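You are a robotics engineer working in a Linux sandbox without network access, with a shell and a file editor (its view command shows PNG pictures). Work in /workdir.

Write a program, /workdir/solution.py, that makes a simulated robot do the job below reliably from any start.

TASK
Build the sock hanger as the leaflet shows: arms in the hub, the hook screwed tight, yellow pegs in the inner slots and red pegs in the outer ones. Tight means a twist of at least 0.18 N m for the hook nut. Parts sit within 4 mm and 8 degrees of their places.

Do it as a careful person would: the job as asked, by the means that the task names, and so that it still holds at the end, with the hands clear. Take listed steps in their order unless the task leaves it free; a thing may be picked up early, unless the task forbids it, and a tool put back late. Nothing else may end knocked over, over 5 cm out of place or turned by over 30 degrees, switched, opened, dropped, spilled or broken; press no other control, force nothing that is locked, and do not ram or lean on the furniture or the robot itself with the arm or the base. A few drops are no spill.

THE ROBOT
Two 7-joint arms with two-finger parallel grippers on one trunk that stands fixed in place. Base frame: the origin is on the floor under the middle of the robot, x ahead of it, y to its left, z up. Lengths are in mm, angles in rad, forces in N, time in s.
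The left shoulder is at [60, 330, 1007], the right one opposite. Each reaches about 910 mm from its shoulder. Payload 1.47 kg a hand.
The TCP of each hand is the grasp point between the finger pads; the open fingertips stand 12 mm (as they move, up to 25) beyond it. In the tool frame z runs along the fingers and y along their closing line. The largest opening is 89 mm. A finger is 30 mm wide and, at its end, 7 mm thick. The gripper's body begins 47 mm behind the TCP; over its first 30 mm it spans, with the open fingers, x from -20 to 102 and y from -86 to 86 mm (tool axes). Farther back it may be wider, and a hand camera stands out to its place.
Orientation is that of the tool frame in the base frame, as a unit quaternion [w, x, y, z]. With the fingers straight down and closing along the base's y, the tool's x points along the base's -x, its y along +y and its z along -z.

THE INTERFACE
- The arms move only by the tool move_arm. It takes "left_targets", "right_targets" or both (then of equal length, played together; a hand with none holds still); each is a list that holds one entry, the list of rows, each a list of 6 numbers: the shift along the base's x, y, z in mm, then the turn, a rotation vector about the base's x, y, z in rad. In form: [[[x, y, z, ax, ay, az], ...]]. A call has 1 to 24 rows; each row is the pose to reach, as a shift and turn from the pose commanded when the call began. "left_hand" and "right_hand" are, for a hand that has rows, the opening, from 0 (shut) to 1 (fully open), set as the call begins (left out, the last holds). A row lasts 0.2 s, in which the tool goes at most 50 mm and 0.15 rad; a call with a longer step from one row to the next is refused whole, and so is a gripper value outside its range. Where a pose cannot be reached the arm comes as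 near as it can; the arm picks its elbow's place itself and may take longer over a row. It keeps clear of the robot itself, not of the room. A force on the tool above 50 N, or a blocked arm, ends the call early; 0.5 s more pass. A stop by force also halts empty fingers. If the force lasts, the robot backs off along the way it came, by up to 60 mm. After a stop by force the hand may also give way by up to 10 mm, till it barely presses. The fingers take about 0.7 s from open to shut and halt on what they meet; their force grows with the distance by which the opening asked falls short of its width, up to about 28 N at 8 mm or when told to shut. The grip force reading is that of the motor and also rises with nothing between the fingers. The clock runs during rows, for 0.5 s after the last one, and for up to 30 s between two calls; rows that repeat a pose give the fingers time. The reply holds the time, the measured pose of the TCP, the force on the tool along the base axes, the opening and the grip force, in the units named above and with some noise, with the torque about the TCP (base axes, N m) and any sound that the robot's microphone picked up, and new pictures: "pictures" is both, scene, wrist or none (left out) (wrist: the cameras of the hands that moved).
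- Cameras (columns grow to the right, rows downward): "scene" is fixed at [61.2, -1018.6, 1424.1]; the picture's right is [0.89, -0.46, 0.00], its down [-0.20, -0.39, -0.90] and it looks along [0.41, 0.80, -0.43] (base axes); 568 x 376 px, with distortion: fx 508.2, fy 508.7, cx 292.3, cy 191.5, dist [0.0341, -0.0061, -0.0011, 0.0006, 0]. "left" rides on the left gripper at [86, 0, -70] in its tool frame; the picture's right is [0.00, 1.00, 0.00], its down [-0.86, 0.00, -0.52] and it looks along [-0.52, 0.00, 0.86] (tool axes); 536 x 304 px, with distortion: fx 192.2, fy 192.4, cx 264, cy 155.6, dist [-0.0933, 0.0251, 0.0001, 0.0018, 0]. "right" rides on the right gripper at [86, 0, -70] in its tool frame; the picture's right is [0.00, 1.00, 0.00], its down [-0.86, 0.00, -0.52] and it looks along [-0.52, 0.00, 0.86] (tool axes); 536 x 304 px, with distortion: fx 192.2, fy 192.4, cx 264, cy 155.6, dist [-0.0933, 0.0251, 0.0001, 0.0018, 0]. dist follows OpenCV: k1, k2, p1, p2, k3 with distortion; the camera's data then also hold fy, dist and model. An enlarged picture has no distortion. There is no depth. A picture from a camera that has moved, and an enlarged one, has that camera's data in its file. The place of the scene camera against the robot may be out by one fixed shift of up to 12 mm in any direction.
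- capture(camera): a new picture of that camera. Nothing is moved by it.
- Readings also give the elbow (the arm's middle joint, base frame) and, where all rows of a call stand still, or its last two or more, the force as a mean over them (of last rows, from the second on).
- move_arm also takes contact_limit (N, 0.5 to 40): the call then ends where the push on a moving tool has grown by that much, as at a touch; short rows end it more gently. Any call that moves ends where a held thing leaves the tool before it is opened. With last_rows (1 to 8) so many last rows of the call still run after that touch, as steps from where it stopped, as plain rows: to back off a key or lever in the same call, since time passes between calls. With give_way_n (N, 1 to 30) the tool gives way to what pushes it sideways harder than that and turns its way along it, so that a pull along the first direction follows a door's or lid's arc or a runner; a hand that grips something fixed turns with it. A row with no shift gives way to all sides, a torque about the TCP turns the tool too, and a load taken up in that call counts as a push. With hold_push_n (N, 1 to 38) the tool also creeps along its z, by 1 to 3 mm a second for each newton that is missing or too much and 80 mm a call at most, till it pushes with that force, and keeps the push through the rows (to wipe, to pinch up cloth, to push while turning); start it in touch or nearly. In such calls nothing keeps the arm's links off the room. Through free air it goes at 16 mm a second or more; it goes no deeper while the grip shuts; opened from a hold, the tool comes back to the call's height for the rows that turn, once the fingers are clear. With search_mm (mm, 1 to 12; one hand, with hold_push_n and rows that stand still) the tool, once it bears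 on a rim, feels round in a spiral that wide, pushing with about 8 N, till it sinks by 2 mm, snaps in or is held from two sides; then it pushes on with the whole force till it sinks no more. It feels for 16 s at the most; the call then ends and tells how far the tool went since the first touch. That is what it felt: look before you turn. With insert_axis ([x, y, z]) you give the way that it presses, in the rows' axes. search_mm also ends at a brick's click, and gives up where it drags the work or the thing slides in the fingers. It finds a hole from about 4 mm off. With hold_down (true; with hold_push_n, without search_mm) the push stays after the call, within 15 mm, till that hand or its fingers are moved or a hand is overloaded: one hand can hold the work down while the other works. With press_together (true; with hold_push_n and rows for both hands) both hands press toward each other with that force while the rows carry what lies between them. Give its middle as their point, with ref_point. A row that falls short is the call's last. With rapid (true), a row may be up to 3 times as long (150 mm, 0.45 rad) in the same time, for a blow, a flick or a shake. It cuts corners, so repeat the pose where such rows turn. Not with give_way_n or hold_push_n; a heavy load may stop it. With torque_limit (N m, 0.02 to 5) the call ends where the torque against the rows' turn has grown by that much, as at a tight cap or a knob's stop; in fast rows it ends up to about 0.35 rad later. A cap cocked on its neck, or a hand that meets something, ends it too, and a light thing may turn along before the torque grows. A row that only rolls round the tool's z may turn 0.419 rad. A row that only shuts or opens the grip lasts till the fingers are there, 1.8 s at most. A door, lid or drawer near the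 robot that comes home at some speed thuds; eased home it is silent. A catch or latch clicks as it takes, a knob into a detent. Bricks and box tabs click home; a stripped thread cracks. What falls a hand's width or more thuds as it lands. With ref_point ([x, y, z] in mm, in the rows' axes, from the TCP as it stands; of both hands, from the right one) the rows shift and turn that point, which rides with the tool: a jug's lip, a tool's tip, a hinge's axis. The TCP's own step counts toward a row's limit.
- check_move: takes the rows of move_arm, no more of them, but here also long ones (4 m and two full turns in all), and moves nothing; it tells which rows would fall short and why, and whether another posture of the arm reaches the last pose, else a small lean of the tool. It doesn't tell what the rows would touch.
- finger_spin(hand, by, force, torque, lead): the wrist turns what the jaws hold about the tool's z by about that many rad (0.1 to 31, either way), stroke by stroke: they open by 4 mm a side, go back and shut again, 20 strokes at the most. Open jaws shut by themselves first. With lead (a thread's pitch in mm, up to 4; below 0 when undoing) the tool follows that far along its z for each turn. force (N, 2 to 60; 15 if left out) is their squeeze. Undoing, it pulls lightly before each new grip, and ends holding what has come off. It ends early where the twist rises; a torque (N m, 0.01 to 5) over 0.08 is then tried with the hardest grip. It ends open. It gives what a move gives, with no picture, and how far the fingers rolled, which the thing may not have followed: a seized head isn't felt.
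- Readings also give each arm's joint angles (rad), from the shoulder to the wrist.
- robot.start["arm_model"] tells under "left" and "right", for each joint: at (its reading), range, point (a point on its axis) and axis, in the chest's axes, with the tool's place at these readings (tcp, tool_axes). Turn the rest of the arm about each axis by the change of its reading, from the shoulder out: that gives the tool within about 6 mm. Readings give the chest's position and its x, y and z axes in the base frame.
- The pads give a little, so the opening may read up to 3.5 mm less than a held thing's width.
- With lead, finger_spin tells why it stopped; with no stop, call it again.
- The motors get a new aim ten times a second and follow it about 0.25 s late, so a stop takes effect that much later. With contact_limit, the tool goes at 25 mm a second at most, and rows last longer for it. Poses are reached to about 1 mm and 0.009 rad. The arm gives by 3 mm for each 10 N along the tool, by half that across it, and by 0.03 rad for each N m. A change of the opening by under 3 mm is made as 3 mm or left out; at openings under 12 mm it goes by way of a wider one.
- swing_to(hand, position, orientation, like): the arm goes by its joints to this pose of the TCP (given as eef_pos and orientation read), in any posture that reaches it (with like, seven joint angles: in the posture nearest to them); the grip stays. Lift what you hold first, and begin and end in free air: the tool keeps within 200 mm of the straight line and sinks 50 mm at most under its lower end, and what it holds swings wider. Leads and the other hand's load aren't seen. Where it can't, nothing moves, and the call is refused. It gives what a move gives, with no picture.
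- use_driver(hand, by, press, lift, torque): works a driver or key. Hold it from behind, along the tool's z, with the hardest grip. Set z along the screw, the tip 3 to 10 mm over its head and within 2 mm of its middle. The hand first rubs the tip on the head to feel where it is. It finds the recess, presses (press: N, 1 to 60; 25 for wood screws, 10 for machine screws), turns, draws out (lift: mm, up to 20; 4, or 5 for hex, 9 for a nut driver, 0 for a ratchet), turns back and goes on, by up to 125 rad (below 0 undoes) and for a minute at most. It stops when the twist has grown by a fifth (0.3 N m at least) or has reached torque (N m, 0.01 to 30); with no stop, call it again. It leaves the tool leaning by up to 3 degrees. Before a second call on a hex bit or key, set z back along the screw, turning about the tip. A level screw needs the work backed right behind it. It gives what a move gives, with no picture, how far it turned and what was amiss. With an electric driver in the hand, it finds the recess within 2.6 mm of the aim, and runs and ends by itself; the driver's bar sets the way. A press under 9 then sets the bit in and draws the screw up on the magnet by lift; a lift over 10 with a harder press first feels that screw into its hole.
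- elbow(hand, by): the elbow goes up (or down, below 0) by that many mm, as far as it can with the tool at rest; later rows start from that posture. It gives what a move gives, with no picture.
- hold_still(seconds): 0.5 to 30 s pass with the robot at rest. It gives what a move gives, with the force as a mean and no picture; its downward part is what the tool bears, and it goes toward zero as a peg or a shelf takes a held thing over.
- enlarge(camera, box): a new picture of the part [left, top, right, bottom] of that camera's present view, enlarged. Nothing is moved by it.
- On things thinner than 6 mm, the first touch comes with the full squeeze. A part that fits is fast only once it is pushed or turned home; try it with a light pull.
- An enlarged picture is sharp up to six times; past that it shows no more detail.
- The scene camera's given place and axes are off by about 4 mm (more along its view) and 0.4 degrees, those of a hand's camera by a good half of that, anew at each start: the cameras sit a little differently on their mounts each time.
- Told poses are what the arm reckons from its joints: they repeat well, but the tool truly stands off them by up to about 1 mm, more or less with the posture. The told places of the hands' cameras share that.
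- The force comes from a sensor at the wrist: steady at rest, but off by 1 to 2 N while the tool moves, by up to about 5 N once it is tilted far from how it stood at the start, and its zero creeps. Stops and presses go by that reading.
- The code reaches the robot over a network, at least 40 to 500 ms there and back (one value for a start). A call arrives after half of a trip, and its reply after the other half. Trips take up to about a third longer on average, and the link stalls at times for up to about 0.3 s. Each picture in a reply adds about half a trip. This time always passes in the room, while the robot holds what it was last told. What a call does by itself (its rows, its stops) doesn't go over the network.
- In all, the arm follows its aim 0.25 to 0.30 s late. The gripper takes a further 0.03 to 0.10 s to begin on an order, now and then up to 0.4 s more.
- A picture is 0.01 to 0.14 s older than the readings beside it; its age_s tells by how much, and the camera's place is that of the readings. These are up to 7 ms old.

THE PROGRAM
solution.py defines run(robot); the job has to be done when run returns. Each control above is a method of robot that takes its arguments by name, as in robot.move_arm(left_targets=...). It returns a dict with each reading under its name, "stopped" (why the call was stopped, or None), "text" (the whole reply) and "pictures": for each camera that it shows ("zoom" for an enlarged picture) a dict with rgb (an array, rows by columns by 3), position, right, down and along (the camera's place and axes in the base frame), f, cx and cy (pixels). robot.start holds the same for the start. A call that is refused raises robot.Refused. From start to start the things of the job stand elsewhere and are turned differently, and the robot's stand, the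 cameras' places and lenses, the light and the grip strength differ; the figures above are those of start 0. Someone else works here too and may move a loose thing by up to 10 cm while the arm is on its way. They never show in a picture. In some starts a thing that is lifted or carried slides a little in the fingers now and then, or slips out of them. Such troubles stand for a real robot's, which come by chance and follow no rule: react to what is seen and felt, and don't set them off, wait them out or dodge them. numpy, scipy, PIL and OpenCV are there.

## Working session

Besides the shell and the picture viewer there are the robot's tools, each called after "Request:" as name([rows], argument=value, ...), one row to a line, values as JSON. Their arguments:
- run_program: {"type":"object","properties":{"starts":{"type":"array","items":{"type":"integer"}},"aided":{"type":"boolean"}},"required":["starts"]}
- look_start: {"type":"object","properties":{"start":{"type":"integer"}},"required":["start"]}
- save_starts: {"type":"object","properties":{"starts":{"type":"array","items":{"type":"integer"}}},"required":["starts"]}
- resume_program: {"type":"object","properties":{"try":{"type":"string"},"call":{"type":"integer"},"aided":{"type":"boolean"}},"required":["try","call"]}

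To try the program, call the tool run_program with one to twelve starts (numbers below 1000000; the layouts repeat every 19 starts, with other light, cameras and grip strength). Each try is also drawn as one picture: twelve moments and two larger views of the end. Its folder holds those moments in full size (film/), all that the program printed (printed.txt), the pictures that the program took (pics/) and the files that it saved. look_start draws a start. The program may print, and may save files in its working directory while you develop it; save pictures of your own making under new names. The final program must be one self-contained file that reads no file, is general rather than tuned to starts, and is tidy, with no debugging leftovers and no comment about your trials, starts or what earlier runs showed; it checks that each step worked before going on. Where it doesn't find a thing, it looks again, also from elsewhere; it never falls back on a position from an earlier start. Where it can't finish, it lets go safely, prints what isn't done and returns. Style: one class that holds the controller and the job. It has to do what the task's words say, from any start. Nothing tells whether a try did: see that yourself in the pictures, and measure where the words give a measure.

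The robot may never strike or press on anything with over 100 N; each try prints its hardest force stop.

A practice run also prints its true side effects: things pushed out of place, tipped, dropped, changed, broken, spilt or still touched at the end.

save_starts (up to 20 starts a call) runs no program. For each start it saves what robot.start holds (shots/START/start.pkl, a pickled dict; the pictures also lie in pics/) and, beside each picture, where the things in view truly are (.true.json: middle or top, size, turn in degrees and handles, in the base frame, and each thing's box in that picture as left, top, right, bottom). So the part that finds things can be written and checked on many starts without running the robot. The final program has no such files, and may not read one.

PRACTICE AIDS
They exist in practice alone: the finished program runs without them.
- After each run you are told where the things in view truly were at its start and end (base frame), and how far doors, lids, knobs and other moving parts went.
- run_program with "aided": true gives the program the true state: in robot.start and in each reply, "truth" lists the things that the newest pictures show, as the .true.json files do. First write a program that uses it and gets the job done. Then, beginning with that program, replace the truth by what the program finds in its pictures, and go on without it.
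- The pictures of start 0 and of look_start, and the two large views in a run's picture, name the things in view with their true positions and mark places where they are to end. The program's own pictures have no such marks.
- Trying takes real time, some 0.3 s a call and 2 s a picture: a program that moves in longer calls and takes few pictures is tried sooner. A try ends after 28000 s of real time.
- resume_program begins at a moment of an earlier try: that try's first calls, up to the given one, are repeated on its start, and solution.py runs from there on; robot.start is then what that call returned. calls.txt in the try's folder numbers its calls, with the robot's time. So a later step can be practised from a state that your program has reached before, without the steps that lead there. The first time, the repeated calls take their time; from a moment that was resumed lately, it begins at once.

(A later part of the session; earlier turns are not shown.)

```bash
cd /workdir; sed -n 331,641p dev/p4_job.py; cat dev/data.py dev/dims.py dev/om.py lg.sh
```

```text
        if stray > 6:
            return False
        goal = part.pose @ grasp.pose
        if self.move(hand, goal @ shift(z=-35), contact_limit=6, rest=0):
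            self.move(hand, goal, step=3, contact_limit=5)
        if apart(hand.aim, goal)[0] < 4 and abs(self.grip(hand, 0) - grasp.width) < 3.5:
            view = self.look(hand, apply(part.pose, part.shape.corners), 8)
            found = self.spot(part, [view], [part.pose], 3, (1.5, 1.5, 1.5, 0.04, 0.02, 0.04), view.tool @ shift(z=18))
            if found.score > sure:
                hand.load, part.pose, part.grip = part, found.pose, inv(view.tool) @ found.pose
                return True
        self.release(hand, station.opening)
        grasp.cost += 1.0
        raise Setback(f"the fingers did not close well on the {part.kind.name}")

    def release(self, hand, opening):
        hand.load = None
        self.grip(hand, opening)
        self.move(hand, hand.aim @ BACK, contact_limit=10, rest=0)

    def take(self, part, station):
        hand, part.origin = station.hand, apply(part.pose, part.shape.centre)
        self.park(self.hands[OTHER[hand.name]])
        if self.seize(part, station):
            if not self.move(hand, shift(z=part.kind.lift) @ hand.aim, contact_limit=12):
                self.release(hand, station.opening)
                raise Setback(f"the {part.kind.name} did not come along")
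            self.check_load(hand)

    def put_down(self, hand):
        """Sets the held part down, gently, where it was taken from."""
        part = hand.load
        lowest = apply(part.pose, part.shape.corners)[:, 2].min()
        over = np.r_[(part.origin - apply(part.pose, part.shape.centre))[:2], self.table + 90 - lowest]
        for goal in (shift(*over) @ hand.aim, shift(*part.origin[:2], self.table + 170) @ upright(0)):
            if self.travel(hand, goal, optional=True):
                break
        self.move(hand, shift(z=self.table - hand.aim[2, 3]) @ hand.aim, step=4, contact_limit=4)
        self.release(hand, self.opening(hand) + 12)

    def hand_over(self, part, meeting):
        giver = self.holder(part)
        self.park(meeting.hand)
        self.travel(giver, meeting.pose @ inv(part.grip))
        if not self.check_load(giver):
            return
        grip, giver.load = part.grip, None
        try:
            self.seize(part, meeting)
        finally:
            if not meeting.hand.load:
                part.grip, giver.load = grip, part
        if meeting.hand.load:
            self.release(giver, self.opening(giver) + 20)
            self.park(giver)
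            self.check_load(meeting.hand)

    def lower(self, hand, pose, height, **options):
        """Brings the held part straight to a height over a pose."""
        return self.move(hand, shift(z=height) @ pose @ inv(hand.load.grip), **options)

    def sight(self, hand, socket):
        """Looks at the hanger from where the hand is; gives the view if the hanger was found, else None."""
        view = self.look(hand, apply(socket.holder.pose, socket.holder.shape.corners), 15)
        if not self.find_hanger([view]):
            return None
        if socket.holder is not self.hub:
            arm = socket.holder
            found = self.spot(arm, [view], [arm.pose], 3, (0.7, 0.7, 0.7, 0.005, 0.01, 0.02), arm.pose, 1)
            arm.pose = found.pose if found.score > FOUND else arm.pose
        return view

    def enters(self, hand, pose):
        """Lowers the held part to its pose in the hanger, feeling for a miss. Tells whether it went in."""
        kind = hand.load.kind
        self.lower(hand, pose, kind.entry + 4, contact_limit=5, rest=2)
        zero = self.force(hand)[2]
        if kind is HOOK:
            self.lower(hand, pose, -3, step=1.5, contact_limit=5, rest=2)
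            self.move(hand, shift(z=4) @ self.pose(hand), step=2, rest=2)
            caught = self.force(hand)[2] < zero - 1.2
            self.move(hand, shift(z=-3.5) @ hand.aim, step=2)
            return caught
        if not self.lower(hand, pose, kind.entry - 7, step=2, contact_limit=4, rest=2) or self.force(hand)[2] > zero + 1.2:
            return False
        self.lower(hand, pose, -1, step=3, contact_limit=4)
        return (hand.load.pose - pose)[2, 3] < 0.2 * kind.entry

    def insert(self, part, station):
        hand, kind, socket = station.hand, part.kind, station.socket
        twist = inv(socket.holder.pose @ socket.place) @ station.pose
        self.park(self.hands[OTHER[hand.name]])
        self.travel(hand, shift(z=kind.lift) @ station.pose @ inv(part.grip))
        if not self.check_load(hand):
            return
        for aside in (0, 0, 1.5, -1.5, 3, -3):
            self.lower(hand, socket.holder.pose @ socket.place @ twist, kind.entry + 14, contact_limit=5)
            if not self.check_load(hand):
                return
            if not self.sight(hand, socket):
                break
            pose = socket.holder.pose @ socket.place @ twist
            if self.enters(hand, shift(*aside * hand.aim[:3, 0]) @ pose) and self.sight(hand, socket):
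                if apart(pose, socket.holder.pose @ socket.place @ twist)[0] < 5:
                    self.release(hand, station.opening)
                    return self.confirm(hand, part, socket, twist)
            if not self.move(hand, shift(z=(pose - part.pose)[2, 3] + kind.entry + 14) @ hand.aim, contact_limit=10):
                break
        self.move(hand, shift(z=40) @ hand.aim, contact_limit=10)
        raise Setback(f"the {kind.name} did not go into its place")

    def confirm(self, hand, part, socket, twist):
        """Looks whether the part that was let go sits in the socket, and notes it as mounted if so."""
        view = self.sight(hand, socket)
        part.pose = socket.holder.pose @ socket.place @ twist
        view = view and self.look(hand, apply(part.pose, part.shape.corners), 15)
        found = view and self.spot(part, [view], [part.pose], 4, (1.5, 1.5, 2.5, 0.03, 0.03, 0.05))
        if found and found.score > 0.8 * FOUND:
            part.pose = found.pose
            if self.note_mounted(part):
                return
        raise Setback(f"the {part.kind.name} does not sit in its place")

    def note_mounted(self, part):
        """Notes the part as mounted if it lies at the place of an empty socket, and tells whether it does."""
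        for socket in self.empty(part.kind):
            local = inv(socket.holder.pose @ socket.place) @ part.pose
            square = part.kind is HOOK or min(apart(twist, local)[1] for twist in part.kind.symmetry) < 0.15
            if norm(local[:3, 3]) < 3.5 and local[2, 2] > 0.99 and square:
                socket.part = part
                if part.kind is ARMS:
                    self.sockets += [Record(kind=kind, holder=part, place=shift(SLOTS[kind.colour], 0, PEG_HEAD), part=None)
                                     for kind in (YELLOW, RED)]
                return True
        return False

    # ------------------------------------------------------------ the job

    def make_room(self):
        """Slides the bare hub to where both arms can work on it, if it does not stand well."""
        goal = self.better_place()
        if goal is None or not self.view_hanger():
            return
        starts, ends = ([station for hand in self.hands.values() for station in self.stations(hand, self.hub, pose, HUBS.grasps)]
                        for pose in (self.hub.pose, goal))
        route = self.direct(self.hub, starts, ends)
        if route:
            hand = route[0].hand
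            self.park(self.hands[OTHER[hand.name]])
            if self.seize(self.hub, route[0]):
                start = self.hub.pose
                if self.lower(hand, start, HUBS.lift, step=2):
                    self.lower(hand, goal, HUBS.lift, contact_limit=6)
                self.move(hand, shift(z=start[2, 3] - self.hub.pose[2, 3]) @ hand.aim, step=2, contact_limit=4)
                self.release(hand, route[0].opening)
            self.note_hanger(self.hub.pose)
            if not self.view_hanger():
                raise Setback("the hub is not where it was put")

    def next_part(self, kind):
        """The part in a hand, else a loose one seen from near just now: first those that would be hardest later."""
        def turn_of(part):
            centre = apply(part.pose, part.shape.centre)
            return part.setbacks, norm(centre - self.hub.pose[:3, 3]) if kind is ARMS else -norm(centre - self.left.points[0])

        parts = sorted(self.loose(kind), key=turn_of)
        part = next((part for part in parts if self.holder(part)), None)
        if part is None and len(parts) == len(self.empty(kind)):
            if self.inspect(parts[0]):
                return parts[0]
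            self.misses.append((kind, apply(parts[0].pose, kind.shape.centre)))
            self.forget(parts[:1])
        if part is None:
            raise Setback(f"the {kind.name} has to be looked for")
        return part

    def mount(self, kind):
        """Brings one part of a kind to its place."""
        part = self.next_part(kind)
        if not self.holder(part) and self.note_mounted(part):
            return
        part.setbacks += 1
        for _ in range(10):
            steps, holder = self.plan(part), self.holder(part)
            if not steps:
                if holder:
                    self.put_down(holder)
                raise Setback(f"there is no way to bring the {kind.name} to its place")
            if not holder:
                self.take(part, steps[0])
            elif len(steps) > 2:
                self.hand_over(part, steps[1])
            else:
                self.insert(part, steps[1])
            if among(part, self.mounted()):
                return
        raise Setback(f"the {kind.name} does not keep still")

    def view_nut(self):
        """Finds the hanger, then how high on its stud and how turned the nut is."""
        nut, views = self.stud.part, self.view_hanger(2)
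        axis = shift(*self.hub.pose[:3, 3])
        guesses = spun([shift(z=z) for z in (3, 7)], 12)
        found = views and self.spot(nut, views, [axis @ guess for guess in guesses], 2, (1, 1, 3, 0.005, 0.005, 0.2), axis, 8)
        if not found or found.score < 0.7 * FOUND:
            raise Setback("the hook nut is not seen on the hub")
        nut.pose = axis @ shift(z=found.pose[2, 3] - axis[2, 3]) @ turn(z=heading(found.pose[:3, 0]))
        return (nut.pose - axis)[2, 3]

    def tighten(self):
        """Turns the hook by half turns. For the last ones the hand pushes the hub onto the table, which holds it."""
        height, nut = self.view_nut(), self.stud.part
        axis, hand = self.hub.pose[:3, 3], self.nearer_hand(self.hub.pose[:3, 3])
        last = heading(axis - hand.points[0]) - PI / 2
        stroke = 0.4 + (heading(nut.pose[:3, 0]) - last - 0.4) % PI

        def at_hook(above=0.0):
            return shift(*axis) @ shift(z=height + HOOK.grasps[0].pose[2, 3] + above) @ upright(last + stroke)

        self.grip(hand, 66)
        self.travel(hand, at_hook(65))
        if not self.sight(hand, self.stud):
            raise Setback("the hanger is no longer where it was")
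        axis, twist = self.hub.pose[:3, 3], 0.0
        for _ in range(14):
            if not self.move(hand, at_hook(), step=4, contact_limit=5, rest=2):
                break
            zero, idle = self.force(hand), self.twist(hand)
            if abs(self.grip(hand, 0) - 8) > 3:
                break
            firm = height < CLAMPED + 1.6
            self.press(hand, PUSH if firm else 6, zero)
            lead = min(PITCH * stroke / (2 * PI), max(height - CLAMPED, 0))
            turned = self.follow(hand, np.r_[0, 0, -lead, 0, 0, -stroke], spin=0.05 if firm else 0.2,
                                 torque_limit=TIGHT if firm else TIGHT / 2)
            twist = firm * (self.twist(hand) - idle if turned else TIGHT)
            self.press(hand, 0, zero)
            self.grip(hand, 66)
            hand.aim, height, stroke = self.pose(hand), height - lead, PI
            if twist > 0.8 * TIGHT or not turned:
                break
            self.follow(hand, np.r_[0, 0, 0, 0, 0, stroke], spin=0.3, rest=0)
        self.release(hand, 66)
        if twist > 0.8 * TIGHT:
            for socket in self.sockets[:4]:    # the nut presses the arms level
                socket.part.pose = self.hub.pose @ socket.place
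        if self.view_nut() > CLAMPED + 2 or twist < 0.8 * TIGHT:
            raise Setback("the hook nut is not tight yet")
        self.tight = True

    def review(self):
        """Looks at the finished hanger; a peg that is not seen in its slot counts as missing."""
        views = self.view_hanger(2)
        if not views:
            raise Setback("the hanger is no longer where it was")
        for socket in self.sockets[5:]:
            peg = socket.part
            found = self.spot(peg, views, [peg.pose], 2, (1, 1, 2, 0.02, 0.02, 0.05), peg.pose, 1)
            if found.score < 0.6 * FOUND or apart(found.pose, peg.pose)[0] > 4:
                socket.part = None
                raise Setback(f"a {peg.kind.name} is not seen in its slot")
        self.finished = True

    def next_step(self):
        if self.empty(ARMS):
            if not self.mounted() and not any(hand.load for hand in self.hands.values()):
                self.make_room()
            self.mount(ARMS)
        elif self.empty(HOOK):
            self.mount(HOOK)
        elif not self.tight:
            self.tighten()
        elif self.empty(YELLOW) or self.empty(RED):
            self.mount(YELLOW if self.empty(YELLOW) else RED)
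        else:
            self.review()

    def take_stock(self):
        """Makes sure of what the hands hold and where the hanger is; surveys the table if anything is missing."""
        for hand in self.hands.values():
            if hand.load and self.opening(hand) < 2:
                self.forget([hand.load])
                hand.load = None
        known = sum(among(thing.kind, STEPS) for thing in self.things) == 13
        if not (known and self.view_hanger()):
            self.survey()

    def build(self):
        for attempt in range(30):
            try:
                self.take_stock()
                while not self.finished:
                    self.next_step()
                break
            except (Setback, self.robot.Refused) as setback:
                print(f"Setback {attempt + 1}: {setback}")
        for hand in self.hands.values():
            try:
                if hand.load:
                    self.put_down(hand)
                self.park(hand)
            except (Setback, self.robot.Refused) as setback:
                print(f"Clearing away: {setback}")
        print(self.report())

    def report(self):
        if self.finished:
            return "The sock hanger is built."
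        undone = [f"{count - sum(part.kind is kind for part in self.mounted())} x {kind.name} not mounted"
                  for kind, count in zip(STEPS, (4, 1, 4, 4)) if sum(part.kind is kind for part in self.mounted()) < count]
        return "Not done: " + ", ".join(undone + ["hook nut not tight"] * (not self.tight) or ["the last check"])
import sys,pickle,glob,time
sys.path.insert(0,'/workdir')
G={}
for f in ('p1_geometry','p2_vision','p2b_search','p3_control+p4_job','dbg'): exec(compile(''.join(open(f'/workdir/dev/{g}.py').read() for g in f.split('+')),f,'exec'),G)
globals().update(G)
RUNS={n:(f'/workdir/runs/009_start{n or 19}' if n<10 else f'/workdir/runs/010_start{n}') for n in range(19)}
def views(n,tag): return [load_view(f'{RUNS[n]}/v{k:03d}.pkl') for t,k in pickle.load(open(RUNS[n]+'/log.pkl','rb')) if t==tag]
def truth(n,name): return [t for t in pickle.load(open(RUNS[n]+'/truth.pkl','rb')) if t['name']==name]
def montage(ims,cols,sc=1,out='/tmp/m.png'):
    ims=[Image.fromarray(i) if isinstance(i,np.ndarray) else i for i in ims]
    w=int(max(i.width for i in ims)*sc);h=int(max(i.height for i in ims)*sc)
    W=Image.new('RGB',(w*cols,h*((len(ims)+cols-1)//cols)))
    for k,i in enumerate(ims): W.paste(i.resize((int(i.width*sc),int(i.height*sc)),Image.LANCZOS),((k%cols)*w,(k//cols)*h))
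    W.save(out)
def u8(v): return (v.rgb*255).astype(np.uint8)
from data import *
from scipy.optimize import least_squares
def edge_pts(view,edges,pose):
    eye=apply(inv(pose),view.camera[:3,3]); p,t,r=np.split(edges,[3,6],axis=1)
    return p+unit(np.cross(t,unit(p-eye)))*r
def fit_dims(make,d0,groups,windows,free=None,sig=3):
    """groups: list of [pose,views]"""
    d=np.array(d0,float); free=list(range(len(d))) if free is None else free
    edges_only=lambda d: make(tuple(d)).edges
    for w in windows:
        body=make(tuple(d)); M=[]
        for gi,(pose,vs,*_) in enumerate(groups):
            for v in vs:
                pts,px,nr=visible_edges(v,body,pose); allp=edge_pts(v,body.edges,pose)
                idx=np.array([np.argmin(norm(allp-p,axis=1)) for p in pts]); off,ok=find_edges(v,px,nr,w)
                M.append((gi,v,idx[ok],(px+off[:,None]*nr)[ok],nr[ok]))
        E0=edges_only(d); dE=[]
        for k in free:
            e=d.copy(); e[k]+=0.01; dE.append((edges_only(e)-E0)/0.01)
        dE=np.array(dE); n=len(free)
        def res(x):
            E=E0+np.tensordot(x[:n],dE,1); out=[]
            P=[g[0]@nudge(x[n+6*i:n+6*i+6]) for i,g in enumerate(groups)]
            for gi,v,idx,tg,nr in M: out.append(((project(v,apply(P[gi],edge_pts(v,E[idx],P[gi])))-tg)*nr).sum(1))
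            out+=[np.tile((apply(p,g[3])-g[2])/6,12) for p,g in zip(P,groups) if len(g)>2]
            return np.concatenate(out+[x[:n]/sig])
        r=least_squares(res,np.zeros(n+6*len(groups)),loss='cauchy',f_scale=max(.5,w/4),max_nfev=8,x_scale=np.r_[np.ones(n),np.tile([1,1,1,.02,.02,.02],len(groups))])
        d[free]+=r.x[:n]
        for i,g in enumerate(groups): g[0]=g[0]@nudge(r.x[n+6*i:n+6*i+6])
        print(w,d,np.median(np.abs(r.fun)))
    return d
def nut_truth(n,roll=None):
    roll={8:-PI/2,15:PI/2}.get(n,PI) if roll is None else roll
    t=truth(n,'hook nut')[0]; y,tl=np.radians([t['yaw']+{8:90,15:-90,3:180,7:180,16:180}.get(n,0),t['tilt']])
    return shift(*t['centre'])@turn(z=y)@turn(y=tl)@turn(z=roll)@shift(z=-42)
import sys
from data import *
d=sys.argv[1]; cols=int(sys.argv[2]); sc=float(sys.argv[3]); ims=[]
import os
for k in sys.argv[4:]:
    f=f'/workdir/runs/{d}/o{int(k):03d}.jpg'
    if os.path.exists(f): ims.append(Image.open(f))
    else:
        v=load_view(f'/workdir/runs/{d}/v{int(k):03d}.pkl'); ims.append(overlay(v,[]))
montage(ims,cols,sc)
#!/bin/bash
cd /workdir/runs; d=$(ls -d [0-9]*_start$1 | tail -1); echo $d; cut -c1-${2:-220} $d/log.txt
```

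```bash
cd /workdir; ls runs; ./lg.sh 1 170 | sed -n '/STEP call 353/,$p' | head -120
```

```text
002_start1
003_start10
004_start0
005_start5
006_start5
007_start6
008_start0
009_start1
009_start19
009_start2
009_start3
009_start4
009_start5
009_start6
009_start7
009_start8
009_start9
010_start10
010_start11
010_start12
010_start13
010_start14
010_start15
010_start16
010_start17
010_start18
011_start1
012_start1
013_start1
014_start1
015_start1
016_start1
017_start1
STEP call 353 t 590.6 mounted 5 hub [504.15 298.77 843.97] [16.96  0.    0.  ]
    loc inspect yellow v[89, 90] s=0.78 n=114 d=[-0.7 -0.9 -0.9] [-0.8  0.4  2.9]
  plan yellow peg [('left', [0.0, 0.0, 15.0], [0.0, 0.0, -1.0], 0.0, 0.0), ('left', [0.0, 0.0, 15.0], [0.0, 0.0, -1.0], 0.0, 0.1)] 0.2s call 362
    loc seize yellow v[91] s=0.73 n=51 d=[-0.4  0.7 -0.9] [-0.9  0.1 -0.2]
    loc seize yellow v[92] s=0.12 n=31 d=[ 0.3 -1.5  2.2] [-0.2  0.1 -0. ]
PRINT Setback 1: the fingers did not close well on the yellow peg
STOCK call 376
    loc view_hanger None v[93] s=0.83 n=584 d=[-0.  -0.4 -1.2] [-0. -0. -0.]
STEP call 379 t 634.4 mounted 5 hub [504.13 298.38 843.97] [16.91  0.    0.  ]
    loc inspect yellow v[94, 95] s=0.69 n=116 d=[-1.3 -1.7 -0.4] [-0.6  0.2  3.3]
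  plan yellow peg [('left', [0.0, 0.0, 15.0], [0.0, 0.0, -1.0], 0.0, 0.0), ('left', [0.0, 0.0, 15.0], [0.0, 0.0, -1.0], 0.0, 0.1)] 0.1s call 385
    loc seize yellow v[96] s=0.62 n=53 d=[-0.2 -1.6 -0.4] [ 1.   0.2 -0.9]
    loc seize yellow v[97] s=0.16 n=29 d=[-0.1  1.6  0.7] [-0.2 -0.2 -0.8]
PRINT Setback 2: the fingers did not close well on the yellow peg
STOCK call 395
    loc view_hanger None v[98] s=0.82 n=585 d=[-0.  -0.  -1.2] [ 0. -0. -0.]
STEP call 398 t 664.4 mounted 5 hub [504.12 298.35 843.97] [16.91  0.    0.  ]
    loc inspect yellow v[99, 100] s=0.71 n=109 d=[-1.2 -0.2 -1. ] [0.9 0.3 2.6]
  plan yellow peg [('right', [4.0, 0.0, 17.0], [-0.3, 0.0, -1.0], 0.2, 0.0), ('right', [4.0, 0.0, 17.0], [-0.3, 0.0, -1.0], 0.7, 0.1)] 0.1s call 407
    loc seize yellow v[101] s=0.91 n=32 d=[-0.1  0.2 -0.4] [ 0.3 -0.2  0.1]
    loc seize yellow v[102] s=0.57 n=17 d=[-0.6  0.5 -0.5] [ 0.5 -0.1  0.7]
    loc check_load yellow v[103] s=0.62 n=37 d=[ 0.2 -1.   1.9] [-1.3 -0.4 -0.1]
    loc check_load yellow v[103] s=0.66 n=37 d=[-0.1 -1.8 -0.9] [-1.4 -0.7 -0.2]
  plan yellow peg [('right', [4.0, -0.0, 16.0], [-0.3, 0.0, -1.0], 0.0, 0.0), ('right', [4.0, -0.0, 16.0], [-0.3, 0.0, -1.0], 0.1, 0.1)] 0.1s call 417
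    loc check_load yellow v[104] s=0.59 n=38 d=[-0.   0.1  0.1] [ 0.4  0.  -0. ]
    loc check_load yellow v[104] s=0.59 n=40 d=[0.  0.  0.2] [ 0.5  0.1 -0.3]
    loc check_load yellow v[105] s=0.59 n=39 d=[-0.3 -0.1 -0.6] [ 0.  -0.1 -0.1]
    loc check_load yellow v[105] s=0.60 n=40 d=[-0.4 -0.1 -0.8] [ 0.1 -0.1 -0.2]
    loc sight None v[106] s=0.84 n=243 d=[0.7 0.8 0. ] [-0.1  0.1  0.1]
    loc sight teal v[106] s=0.84 n=51 d=[-0.   0.1 -0.1] [-0.   0.1  0. ]
  enters True dz 0.0 [-0.2  0.7  2.4]
    loc sight None v[107] s=0.84 n=228 d=[-0.1 -0.2 -0.1] [ 0.  -0.1 -0. ]
    loc sight teal v[107] s=0.87 n=47 d=[-0.2  0.  -0.3] [ 0.1 -0.2  0.1]
    loc sight None v[108] s=0.25 n=343 d=[-1.7 -2.7  0.2] [-0.1  0.1  0.5]
PRINT Setback 3: the yellow peg does not sit in its place
STOCK call 430
    loc view_hanger None v[109] s=0.19 n=555 d=[-0.1 -2.2 -0.7] [-0.1  0.   0.1]
    loc view_hanger None v[109] s=0.79 n=567 d=[-2.4 -3.3 -1. ] [ 0.  -0.1 -2.2]
STEP call 436 t 729.4 mounted 5 hub [502.31 295.67 843.97] [98.82  0.    0.  ]
    loc inspect yellow v[110, 111] s=0.72 n=116 d=[-1.7  0.  -0.7] [0.6 0.1 2.9]
  plan yellow peg [('right', [4.0, 0.0, 17.0], [-0.3, 0.0, -1.0], 0.2, 0.0), ('right', [4.0, 0.0, 17.0], [-0.3, 0.0, -1.0], 0.7, 0.1)] 0.2s call 442
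    loc seize yellow v[112] s=0.76 n=55 d=[0.  0.  0.2] [-0.2  0.2 -0.3]
    loc seize yellow v[113] s=0.11 n=22 d=[0.1 0.6 0.7] [ 0.5 -0.2 -0.1]
PRINT Setback 4: the fingers did not close well on the yellow peg
STOCK call 455
    loc view_hanger None v[114] s=0.79 n=573 d=[-0.3 -0.1 -0.9] [-0.1 -0.  -0. ]
STEP call 461 t 774.8 mounted 5 hub [501.98 295.56 843.97] [98.81  0.    0.  ]
    loc inspect yellow v[115, 116] s=0.81 n=114 d=[ 0.2 -0.9  0.9] [ 0.8 -0.1  0.1]
  plan yellow peg [('left', [-4.0, 0.0, 17.0], [0.3, 0.0, -1.0], 0.2, 0.0), ('left', [-4.0, 0.0, 17.0], [0.3, 0.0, -1.0], 0.7, 0.1)] 0.2s call 470
    loc seize yellow v[117] s=0.13 n=54 d=[-0.2  1.  -0.2] [-0.2 -0.  -0.1]
PRINT Setback 5: the yellow peg is no longer where it was
STOCK call 478
    loc view_hanger None v[118] s=0.79 n=574 d=[ 0.2  0.3 -1.2] [-0.1 -0.  -0. ]
STEP call 481 t 808.5 mounted 5 hub [502.14 295.84 843.97] [98.81  0.    0.  ]
    loc inspect yellow v[119, 120] s=0.70 n=116 d=[0.3 1.5 0.4] [-0.5 -0.5  0.4]
  plan yellow peg [('left', [-4.0, 0.0, 17.0], [0.3, 0.0, -1.0], 0.3, 0.0), ('left', [-4.0, 0.0, 17.0], [0.3, 0.0, -1.0], 0.7, 0.1)] 0.2s call 487
    loc seize yellow v[121] s=0.13 n=55 d=[-0.3  1.1 -0.3] [ 0.1 -0.3 -0.5]
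PRINT Setback 6: the yellow peg is no longer where it was
STOCK call 491
    loc view_hanger None v[122] s=0.79 n=571 d=[-0.1  0.1 -0.9] [-0.1 -0.  -0. ]
STEP call 494 t 823.6 mounted 5 hub [502.06 295.91 843.97] [98.8  0.   0. ]
    loc inspect yellow v[123, 124] s=0.70 n=117 d=[-0.  -0.1  0. ] [-0.9 -0.4  0.3]
  plan yellow peg [('left', [-4.0, 0.0, 17.0], [0.3, 0.0, -1.0], 0.2, 0.0), ('left', [-4.0, 0.0, 17.0], [0.3, 0.0, -1.0], 0.7, 0.1)] 0.2s call 500
    loc seize yellow v[125] s=0.12 n=55 d=[ 0.   1.  -0.1] [-0.1 -0.3 -0.5]
PRINT Setback 7: the yellow peg is no longer where it was
STOCK call 504
    loc view_hanger None v[126] s=0.80 n=574 d=[ 0.3 -0.1 -1. ] [-0.1 -0.   0. ]
STEP call 507 t 839.2 mounted 5 hub [502.32 295.78 843.97] [98.81  0.    0.  ]
    loc inspect yellow v[127, 128] s=0.81 n=85 d=[-3.6  7.1  0.7] [ 0.4  0.4 -7.9]
  MOUNTED yellow peg [-0.91 -0.18  0.19] [ 0.36 -0.21 -0.52]
STEP call 513 t 846.6 mounted 6 hub [502.32 295.78 843.97] [98.81  0.    0.  ]
    loc inspect yellow v[129, 130] s=0.73 n=113 d=[ 0.1 -0.1 -0.2] [ 1.4 -0.1 -0.2]
  plan yellow peg [('right', [4.0, 0.0, 17.0], [-0.3, 0.0, -1.0], 0.2, 0.0), ('right', [4.0, 0.0, 17.0], [-0.3, 0.0, -1.0], 0.7, 0.1)] 0.1s call 522
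    loc seize yellow v[131] s=0.93 n=32 d=[ 0.1  0.1 -0.1] [ 0.3 -0.1 -0.1]
    loc seize yellow v[132] s=0.50 n=17 d=[-0.   0.3 -0.3] [ 0.7  0.2 -0.4]
    loc check_load yellow v[133] s=0.58 n=36 d=[ 0.1 -0.6  1.1] [-1.   0.1  0. ]
    loc check_load yellow v[133] s=0.64 n=35 d=[ 0.1 -0.7  1.4] [-1.   0.2  0. ]
  plan yellow peg [('right', [4.0, -0.0, 17.0], [-0.3, -0.0, -1.0], 0.0, 0.0), ('right', [4.0, -0.0, 17.0], [-0.3, -0.0, -1.0], 0.1, 0.2)] 0.1s call 532
    loc check_load yellow v[134] s=0.57 n=38 d=[ 0.2 -0.3 -0.4] [ 0.3 -0.3 -0.1]
    loc check_load yellow v[134] s=0.57 n=38 d=[ 0.3 -0.4 -0.6] [ 0.4 -0.2 -0. ]
    loc check_load yellow v[135] s=0.60 n=38 d=[ 0.1 -0.4 -0.6] [ 0.1 -0.   0.1]
    loc check_load yellow v[135] s=0.61 n=38 d=[ 0.1 -0.5 -0.8] [0.2 0.1 0.3]
    loc sight None v[136] s=0.79 n=255 d=[ 0.4  0.7 -0.1] [-0.   0.1 -0. ]
    loc sight teal v[136] s=0.92 n=50 d=[-0.1  0.3  0.1] [-0.  -0.   0.3]
  enters True dz -0.3 [0.7 0.5 1.9]
    loc sight None v[137] s=0.79 n=234 d=[-0.3  0.3  0.1] [ 0.1  0.1 -0.1]
    loc sight teal v[137] s=0.90 n=51 d=[ 0.2 -0.1 -0.3] [ 0. -0.  0.]
    loc sight None v[138] s=0.34 n=341 d=[-0.2 -0.7  0.1] [-0.  -0.   0.3]
PRINT Setback 8: the yellow peg does not sit in its place
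STOCK call 545
    loc view_hanger None v[139] s=0.41 n=583 d=[-0.4 -2.1 -0.3] [ 0.1 -0.1  2. ]
    loc view_hanger None v[139] s=0.80 n=583 d=[-0.5 -1.9 -0.8] [-0.1 -0.  -1.5]
STEP call 551 t 913.0 mounted 6 hub [501.86 294.85 843.97] [103.18   0.     0.  ]
    loc inspect yellow v[140, 141] s=0.65 n=115 d=[-0.1  0.2 -0.5] [-0.6  0.   0.1]
  plan yellow peg [('left', [-4.0, 0.0, 17.0], [0.3, 0.0, -1.0], 0.2, 0.0), ('left', [-4.0, 0.0, 17.0], [0.3, 0.0, -1.0], 0.7, 0.1)] 0.2s call 557
    loc seize yellow v[142] s=0.14 n=55 d=[-0.2  0.8  0.4] [-0.1  0.4 -0.4]
PRINT Setback 9: the yellow peg is no longer where it was
STOCK call 561
    loc view_hanger None v[143] s=0.79 n=581 d=[-0.1  0.2 -0.8] [-0.1 -0.  -0. ]
STEP call 564 t 930.7 mounted 6 hub [501.76 295.04 843.97] [103.17   0.     0.  ]
    loc inspect yellow v[144, 145] s=0.72 n=117 d=[-0.1  0.2 -0.3] [ 1.1  0.2 -0. ]
  plan yellow peg [('left', [-4.0, 0.0, 17.0], [0.3, 0.0, -1.0], 0.3, 0.0), ('left', [-4.0, 0.0, 17.0], [0.3, 0.0, -1.0], 0.7, 0.1)] 0.1s call 570
    loc seize yellow v[146] s=0.13 n=55 d=[-0.1  1.1 -0. ] [-0.3  0.2 -0.2]
PRINT Setback 10: the yellow peg is no longer where it was
STOCK call 574
    loc view_hanger None v[147] s=0.80 n=580 d=[-0.   0.1 -0.9] [-0.1 -0.  -0. ]
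STEP call 577 t 946.5 mounted 6 hub [501.73 295.13 843.97] [103.16   0.     0.  ]
    loc inspect yellow v[148, 149] s=0.69 n=112 d=[-0.  -0.  -0.4] [ 0.   0.1 -0. ]
  plan yellow peg [('left', [-4.0, 0.0, 17.0], [0.3, 0.0, -1.0], 0.2, 0.0), ('left', [-4.0, 0.0, 17.0], [0.3, 0.0, -1.0], 0.7, 0.1)] 0.1s call 583
    loc seize yellow v[150] s=0.14 n=53 d=[-0.   1.2  0.2] [ 0.4 -0.1 -0.5]
PRINT Setback 11: the yellow peg is no longer where it was
STOCK call 587
    loc view_hanger None v[151] s=0.80 n=579 d=[ 0.1 -0.  -0.8] [-0.1 -0.   0. ]
STEP call 590 t 961.8 mounted 6 hub [501.79 295.09 843.97] [103.17   0.     0.  ]
    loc inspect yellow v[152, 153] s=0.71 n=96 d=[5.3 0.8 0.9] [-0.8  0.4  5.1]
  MOUNTED yellow peg [-1.2   0.62  0.87] [ 0.6  -0.68 -0.59]
STEP call 596 t 970.3 mounted 7 hub [501.79 295.09 843.97] [103.17   0.     0.  ]
    loc inspect yellow v[154, 155] s=0.73 n=117 d=[-0.2 -0.1  0.2] [-0.  -0.1 -0.1]
  plan yellow peg [('left', [-4.0, 0.0, 17.0], [0.3, 0.0, -1.0], 0.3, 0.0), ('left', [-4.0, 0.0, 17.0], [0.3, 0.0, -1.0], 0.7, 0.1)] 0.1s call 602
    loc seize yellow v[156] s=0.14 n=55 d=[ 0.1  0.9 -0.1] [-0.2 -0.3 -0.2]
```

```bash
cd /workdir/dev; python om.py 017_start1 3 0.5 92 97 113 117 121 93
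```

```text
(no output)
```

View /tmp/m.png

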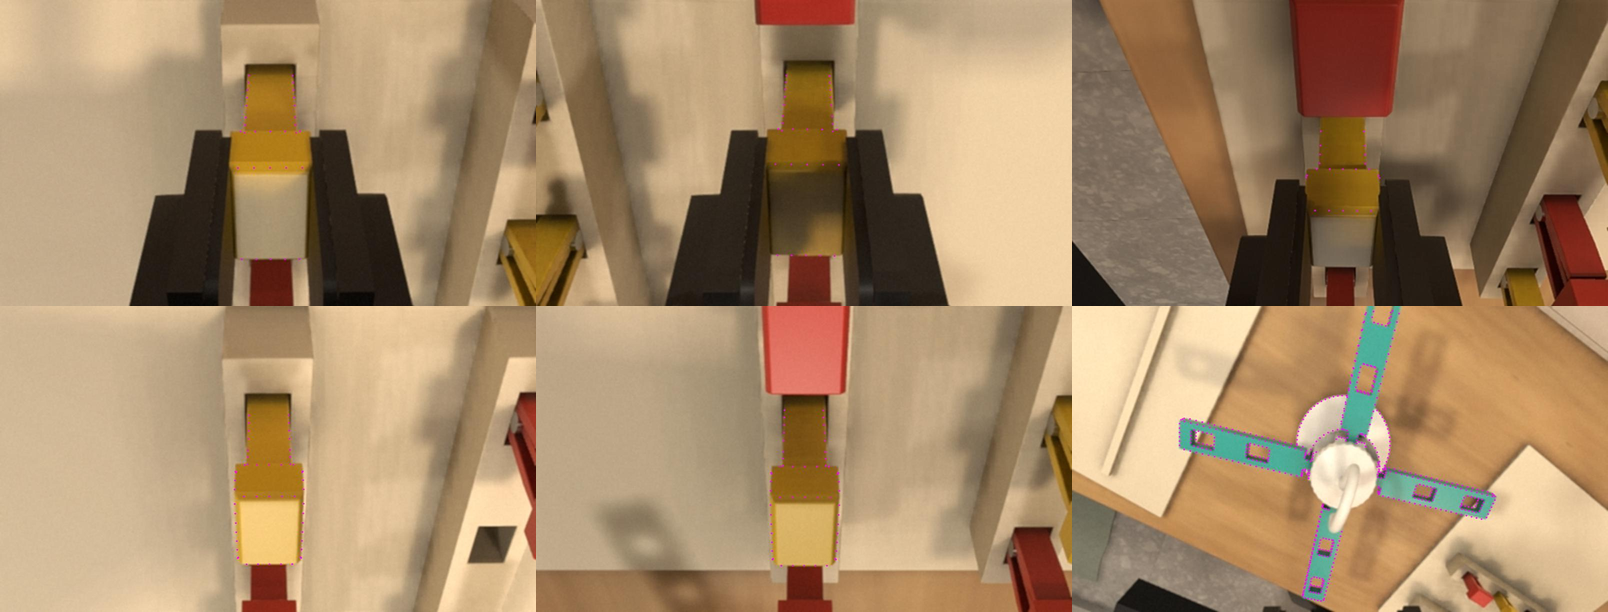

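```bash
cd /workdir/dev; python om.py 017_start1 3 0.5 106 107 108 136 137 138; sed -n '424,432p' ../runs/017_start1/calls.txt | cut -c1-400
```

```text
424 707.0 s move_arm
425 709.4 s move_arm
426 714.2 s move_arm
427 714.5 s enlarge
428 716.3 s move_arm
429 719.4 s move_arm
430 719.7 s enlarge
431 722.1 s swing_to
432 724.8 s swing_to
```

View /tmp/m.png

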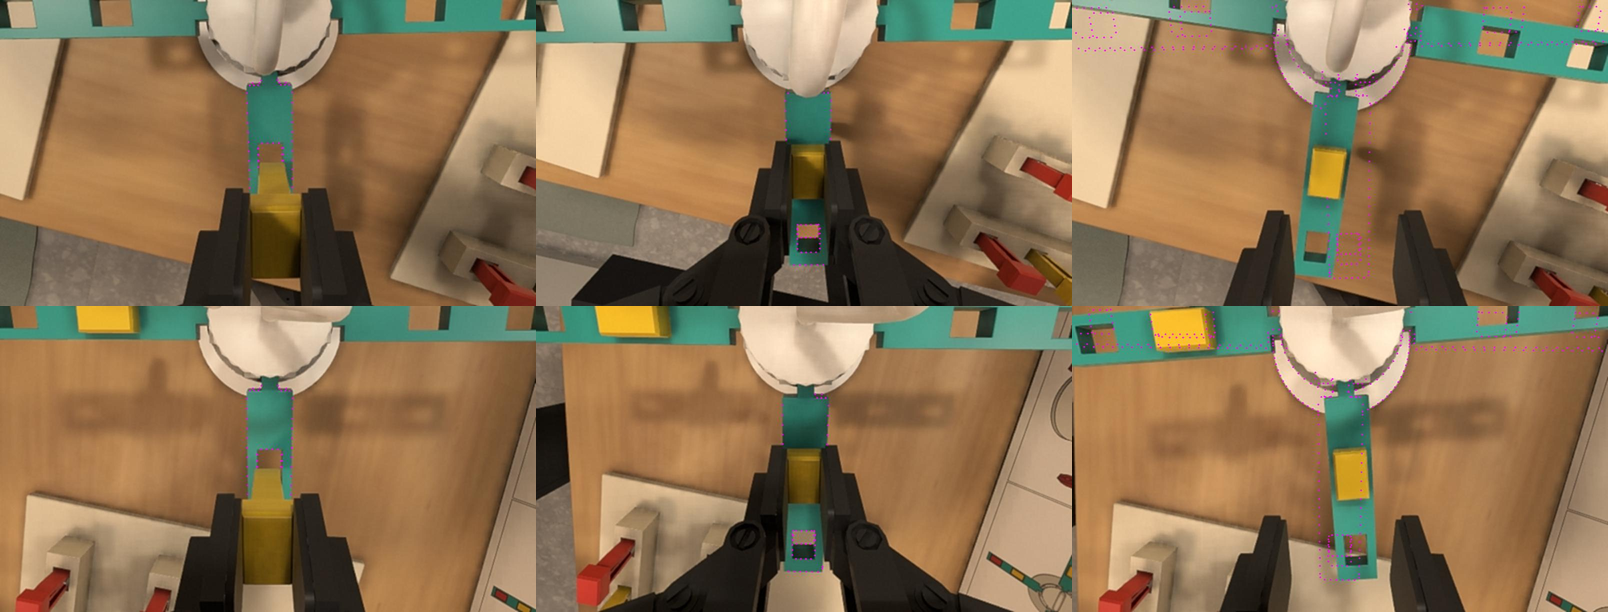

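```bash
cd /workdir; ./lg.sh 1 190 | sed -n '1,/STEP call 353/p' | tail -42; ls runs/017_start1/state*
```

```text
    loc seize white v[70] s=0.71 n=76 d=[-0.1 -0.  -0.4] [-0.6 -0.5  0.2]
    loc check_load white v[71] s=0.62 n=76 d=[-0.6  0.2 -0.1] [-0.6 -1.2  0.1]
  plan hook nut [('right', [11.0, -0.0, 3.0], [-1.0, -0.0, -0.0], 0.0, 0.0), ('left', [0.0, 0.0, 64.0], [0.0, 0.0, -1.0], 0.7, 0.0), ('left', [0.0, 0.0, 64.0], [0.0, 0.0, -1.0], 0.0, 0.0)] 0
    loc check_load white v[72] s=0.61 n=76 d=[-0.1  0.1 -0.8] [ 1.  -0.  -0.2]
    loc check_load white v[72] s=0.61 n=76 d=[-0.2  0.4 -1.7] [-1.3 -0.  -0.5]
    loc seize white v[73] s=0.73 n=68 d=[0.  0.6 1.6] [-0.9  0.2  0.2]
    loc seize white v[74] s=0.67 n=56 d=[-0.1  0.8 -0.3] [-0.1  0.3  0.2]
    loc check_load white v[75] s=0.70 n=70 d=[-0.2 -0.5 -0. ] [-0.5  0.1 -0.1]
  plan hook nut [('left', [1.0, -0.0, 63.0], [-0.0, 0.0, -1.0], 0.0, 0.0), ('left', [1.0, -0.0, 63.0], [-0.0, 0.0, -1.0], 0.0, 0.0)] 0.1s call 231
    loc check_load white v[76] s=0.66 n=70 d=[-0.4 -0.1  0.5] [ 0.2 -0.3  0. ]
    loc check_load white v[77] s=0.66 n=70 d=[-0.4 -0.2  0.2] [ 0.4 -0.8 -0.1]
    loc sight None v[78] s=0.73 n=341 d=[0.6 1.  0.8] [-0.1  0.1  0.1]
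    stop 239 stopped in row 5 (left hand): the force on the tool changed by as much as was asked; the commanded p
  enters False dz 6.9 [ 0.1 -0.4 -0.4]
    loc check_load white v[79] s=0.68 n=69 d=[ 0.4  0.2 -0.1] [-0.2  0.4  0. ]
    loc sight None v[80] s=0.71 n=338 d=[ 0.2 -0.   0.9] [-0.1  0.1  0. ]
    stop 247 stopped in row 9 (left hand): the force on the tool changed by as much as was asked; the commanded p
  enters True dz 1.0 [ 0.  -0.4 -2.1]
    loc sight None v[81] s=0.75 n=315 d=[2.1 1.6 1.3] [-0.1  0.1  0. ]
    loc sight None v[82] s=0.72 n=311 d=[0.5 0.2 0.5] [-0.2  0.1 -0. ]
    loc confirm white v[83] s=0.71 n=82 d=[-2.1 -1.3  1.4] [-0.5  0.9 -0.2]
  MOUNTED hook nut [-2.49 -0.19  1.37] [-0.23  1.04 -0.01]
STEP call 254 t 409.3 mounted 5 hub [503.93 299.04 843.97] [27.73  0.    0.  ]
    loc view_hanger None v[84, 85] s=0.69 n=1189 d=[-1.2 -0.7  0.6] [-0.  -0.2 -0.2]
    loc view_nut white v[84, 85] s=0.66 n=214 d=[ 0.4 -0.2  0.6] [-0.1  0.1  3.5]
  nut height 7.62 rel yaw -0.1
    loc sight None v[86] s=0.72 n=329 d=[-0.5 -0.4  0.7] [ 0.1 -0.2 -0.1]
  stroke end [503.1 297.8 914.5] [ -94.21   -0.08 -179.92] F [0.2, -1.7, 5.2] T [0.14, 0.03, 0.03] w 8.1 q7 -1.574
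  stroke end [502.3 297.1 913.8] [ -93.97    0.01 -179.84] F [-1.7, -1.5, 6.7] T [0.11, 0.19, 0.03] w 8.1 q7 -1.569
  stroke end [503.1 297.9 913. ] [ -93.73    0.01 -179.68] F [1.3, -0.7, 4.8] T [0.09, 0.11, 0.02] w 8.1 q7 -1.564
  stroke end [501.8 297.1 911.4] [ -93.81    0.33 -179.85] F [-0.4, -1.2, 5.4] T [0.08, 0.14, 0.02] w 8.1 q7 -1.557
  stroke end [503.9 298.1 910.8] [ -93.97    0.01 -179.84] F [0.6, -1.5, 4.9] T [0.13, 0.05, 0.02] w 8.1 q7 -1.569
  pressed 4 [503.4 298.3 910.7] [ 85.7    0.3  179.34] F [-2.3, -0.6, 30.2] T [0.03, 0.6, -0.05] w 8.1 q7 1.56
  stroke end [502.9 295.3 909.1] [ -94.46   -0.38 -179.26] F [-1.9, -4.5, 30.1] T [-0.04, 0.57, 0.03] w 8.1 q7 -1.581
  pressed 5 [504.1 298.  909.2] [ 86.27   0.05 179.11] F [-0.9, -0.1, 31.0] T [0.09, 0.61, 0.03] w 8.1 q7 1.574
    stop 344 stopped in row 4 (left hand): the torque grew by the amount asked; the commanded pose is now the mea
  stroke end [503.2 298.3 908.3] [  10.33   -1.5  -179.91] F [-0.1, -0.5, -0.1] T [0.1, -0.04, 0.02] w 8.1 q7 0.258
    loc view_hanger None v[87, 88] s=0.19 n=1181 d=[1.8 0.7 0.3] [ 0.  -0.1 -0.7]
    loc view_hanger None v[87, 88] s=0.78 n=1175 d=[ 1.9  0.9 -0.6] [-0.1 -0.1  1.5]
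    loc view_nut white v[87, 88] s=0.59 n=215 d=[ 0.4 -0.1 -0.6] [ 0.3  0.1 -2.3]
  nut height 2.4 rel yaw -7.2
STEP call 353 t 590.6 mounted 5 hub [504.15 298.77 843.97] [16.96  0.    0.  ]
runs/017_start1/state_102.pkl
runs/017_start1/state_132.pkl
runs/017_start1/state_163.pkl
runs/017_start1/state_194.pkl
runs/017_start1/state_254.pkl
runs/017_start1/state_353.pkl
runs/017_start1/state_376.pkl
runs/017_start1/state_379.pkl
runs/017_start1/state_395.pkl
runs/017_start1/state_398.pkl
runs/017_start1/state_430.pkl
runs/017_start1/state_436.pkl
runs/017_start1/state_455.pkl
runs/017_start1/state_461.pkl
runs/017_start1/state_478.pkl
runs/017_start1/state_481.pkl
runs/017_start1/state_491.pkl
runs/017_start1/state_494.pkl
runs/017_start1/state_504.pkl
runs/017_start1/state_507.pkl
runs/017_start1/state_513.pkl
runs/017_start1/state_545.pkl
runs/017_start1/state_551.pkl
runs/017_start1/state_561.pkl
runs/017_start1/state_564.pkl
runs/017_start1/state_574.pkl
runs/017_start1/state_577.pkl
runs/017_start1/state_587.pkl
runs/017_start1/state_590.pkl
runs/017_start1/state_596.pkl
runs/017_start1/state_606.pkl
runs/017_start1/state_609.pkl
runs/017_start1/state_619.pkl
runs/017_start1/state_622.pkl
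runs/017_start1/state_632.pkl
runs/017_start1/state_635.pkl
runs/017_start1/state_645.pkl
runs/017_start1/state_648.pkl
runs/017_start1/state_658.pkl
runs/017_start1/state_661.pkl
runs/017_start1/state_671.pkl
runs/017_start1/state_674.pkl
runs/017_start1/state_68.pkl
runs/017_start1/state_684.pkl
runs/017_start1/state_687.pkl
runs/017_start1/state_697.pkl
runs/017_start1/state_700.pkl
runs/017_start1/state_710.pkl
runs/017_start1/state_713.pkl
runs/017_start1/state_723.pkl
runs/017_start1/state_726.pkl
runs/017_start1/state_736.pkl
runs/017_start1/state_739.pkl
runs/017_start1/state_749.pkl
runs/017_start1/state_752.pkl
runs/017_start1/state_762.pkl
runs/017_start1/state_765.pkl
runs/017_start1/state_775.pkl
runs/017_start1/state_778.pkl
runs/017_start1/state_788.pkl
runs/017_start1/state_791.pkl
runs/017_start1/state_801.pkl
runs/017_start1/state_804.pkl
runs/017_start1/state_814.pkl
runs/017_start1/state_817.pkl
runs/017_start1/state_827.pkl
runs/017_start1/state_830.pkl
```

```bash
cd /workdir/dev; python om.py 017_start1 2 0.75 104 102 89 90
```

```text
(no output)
```

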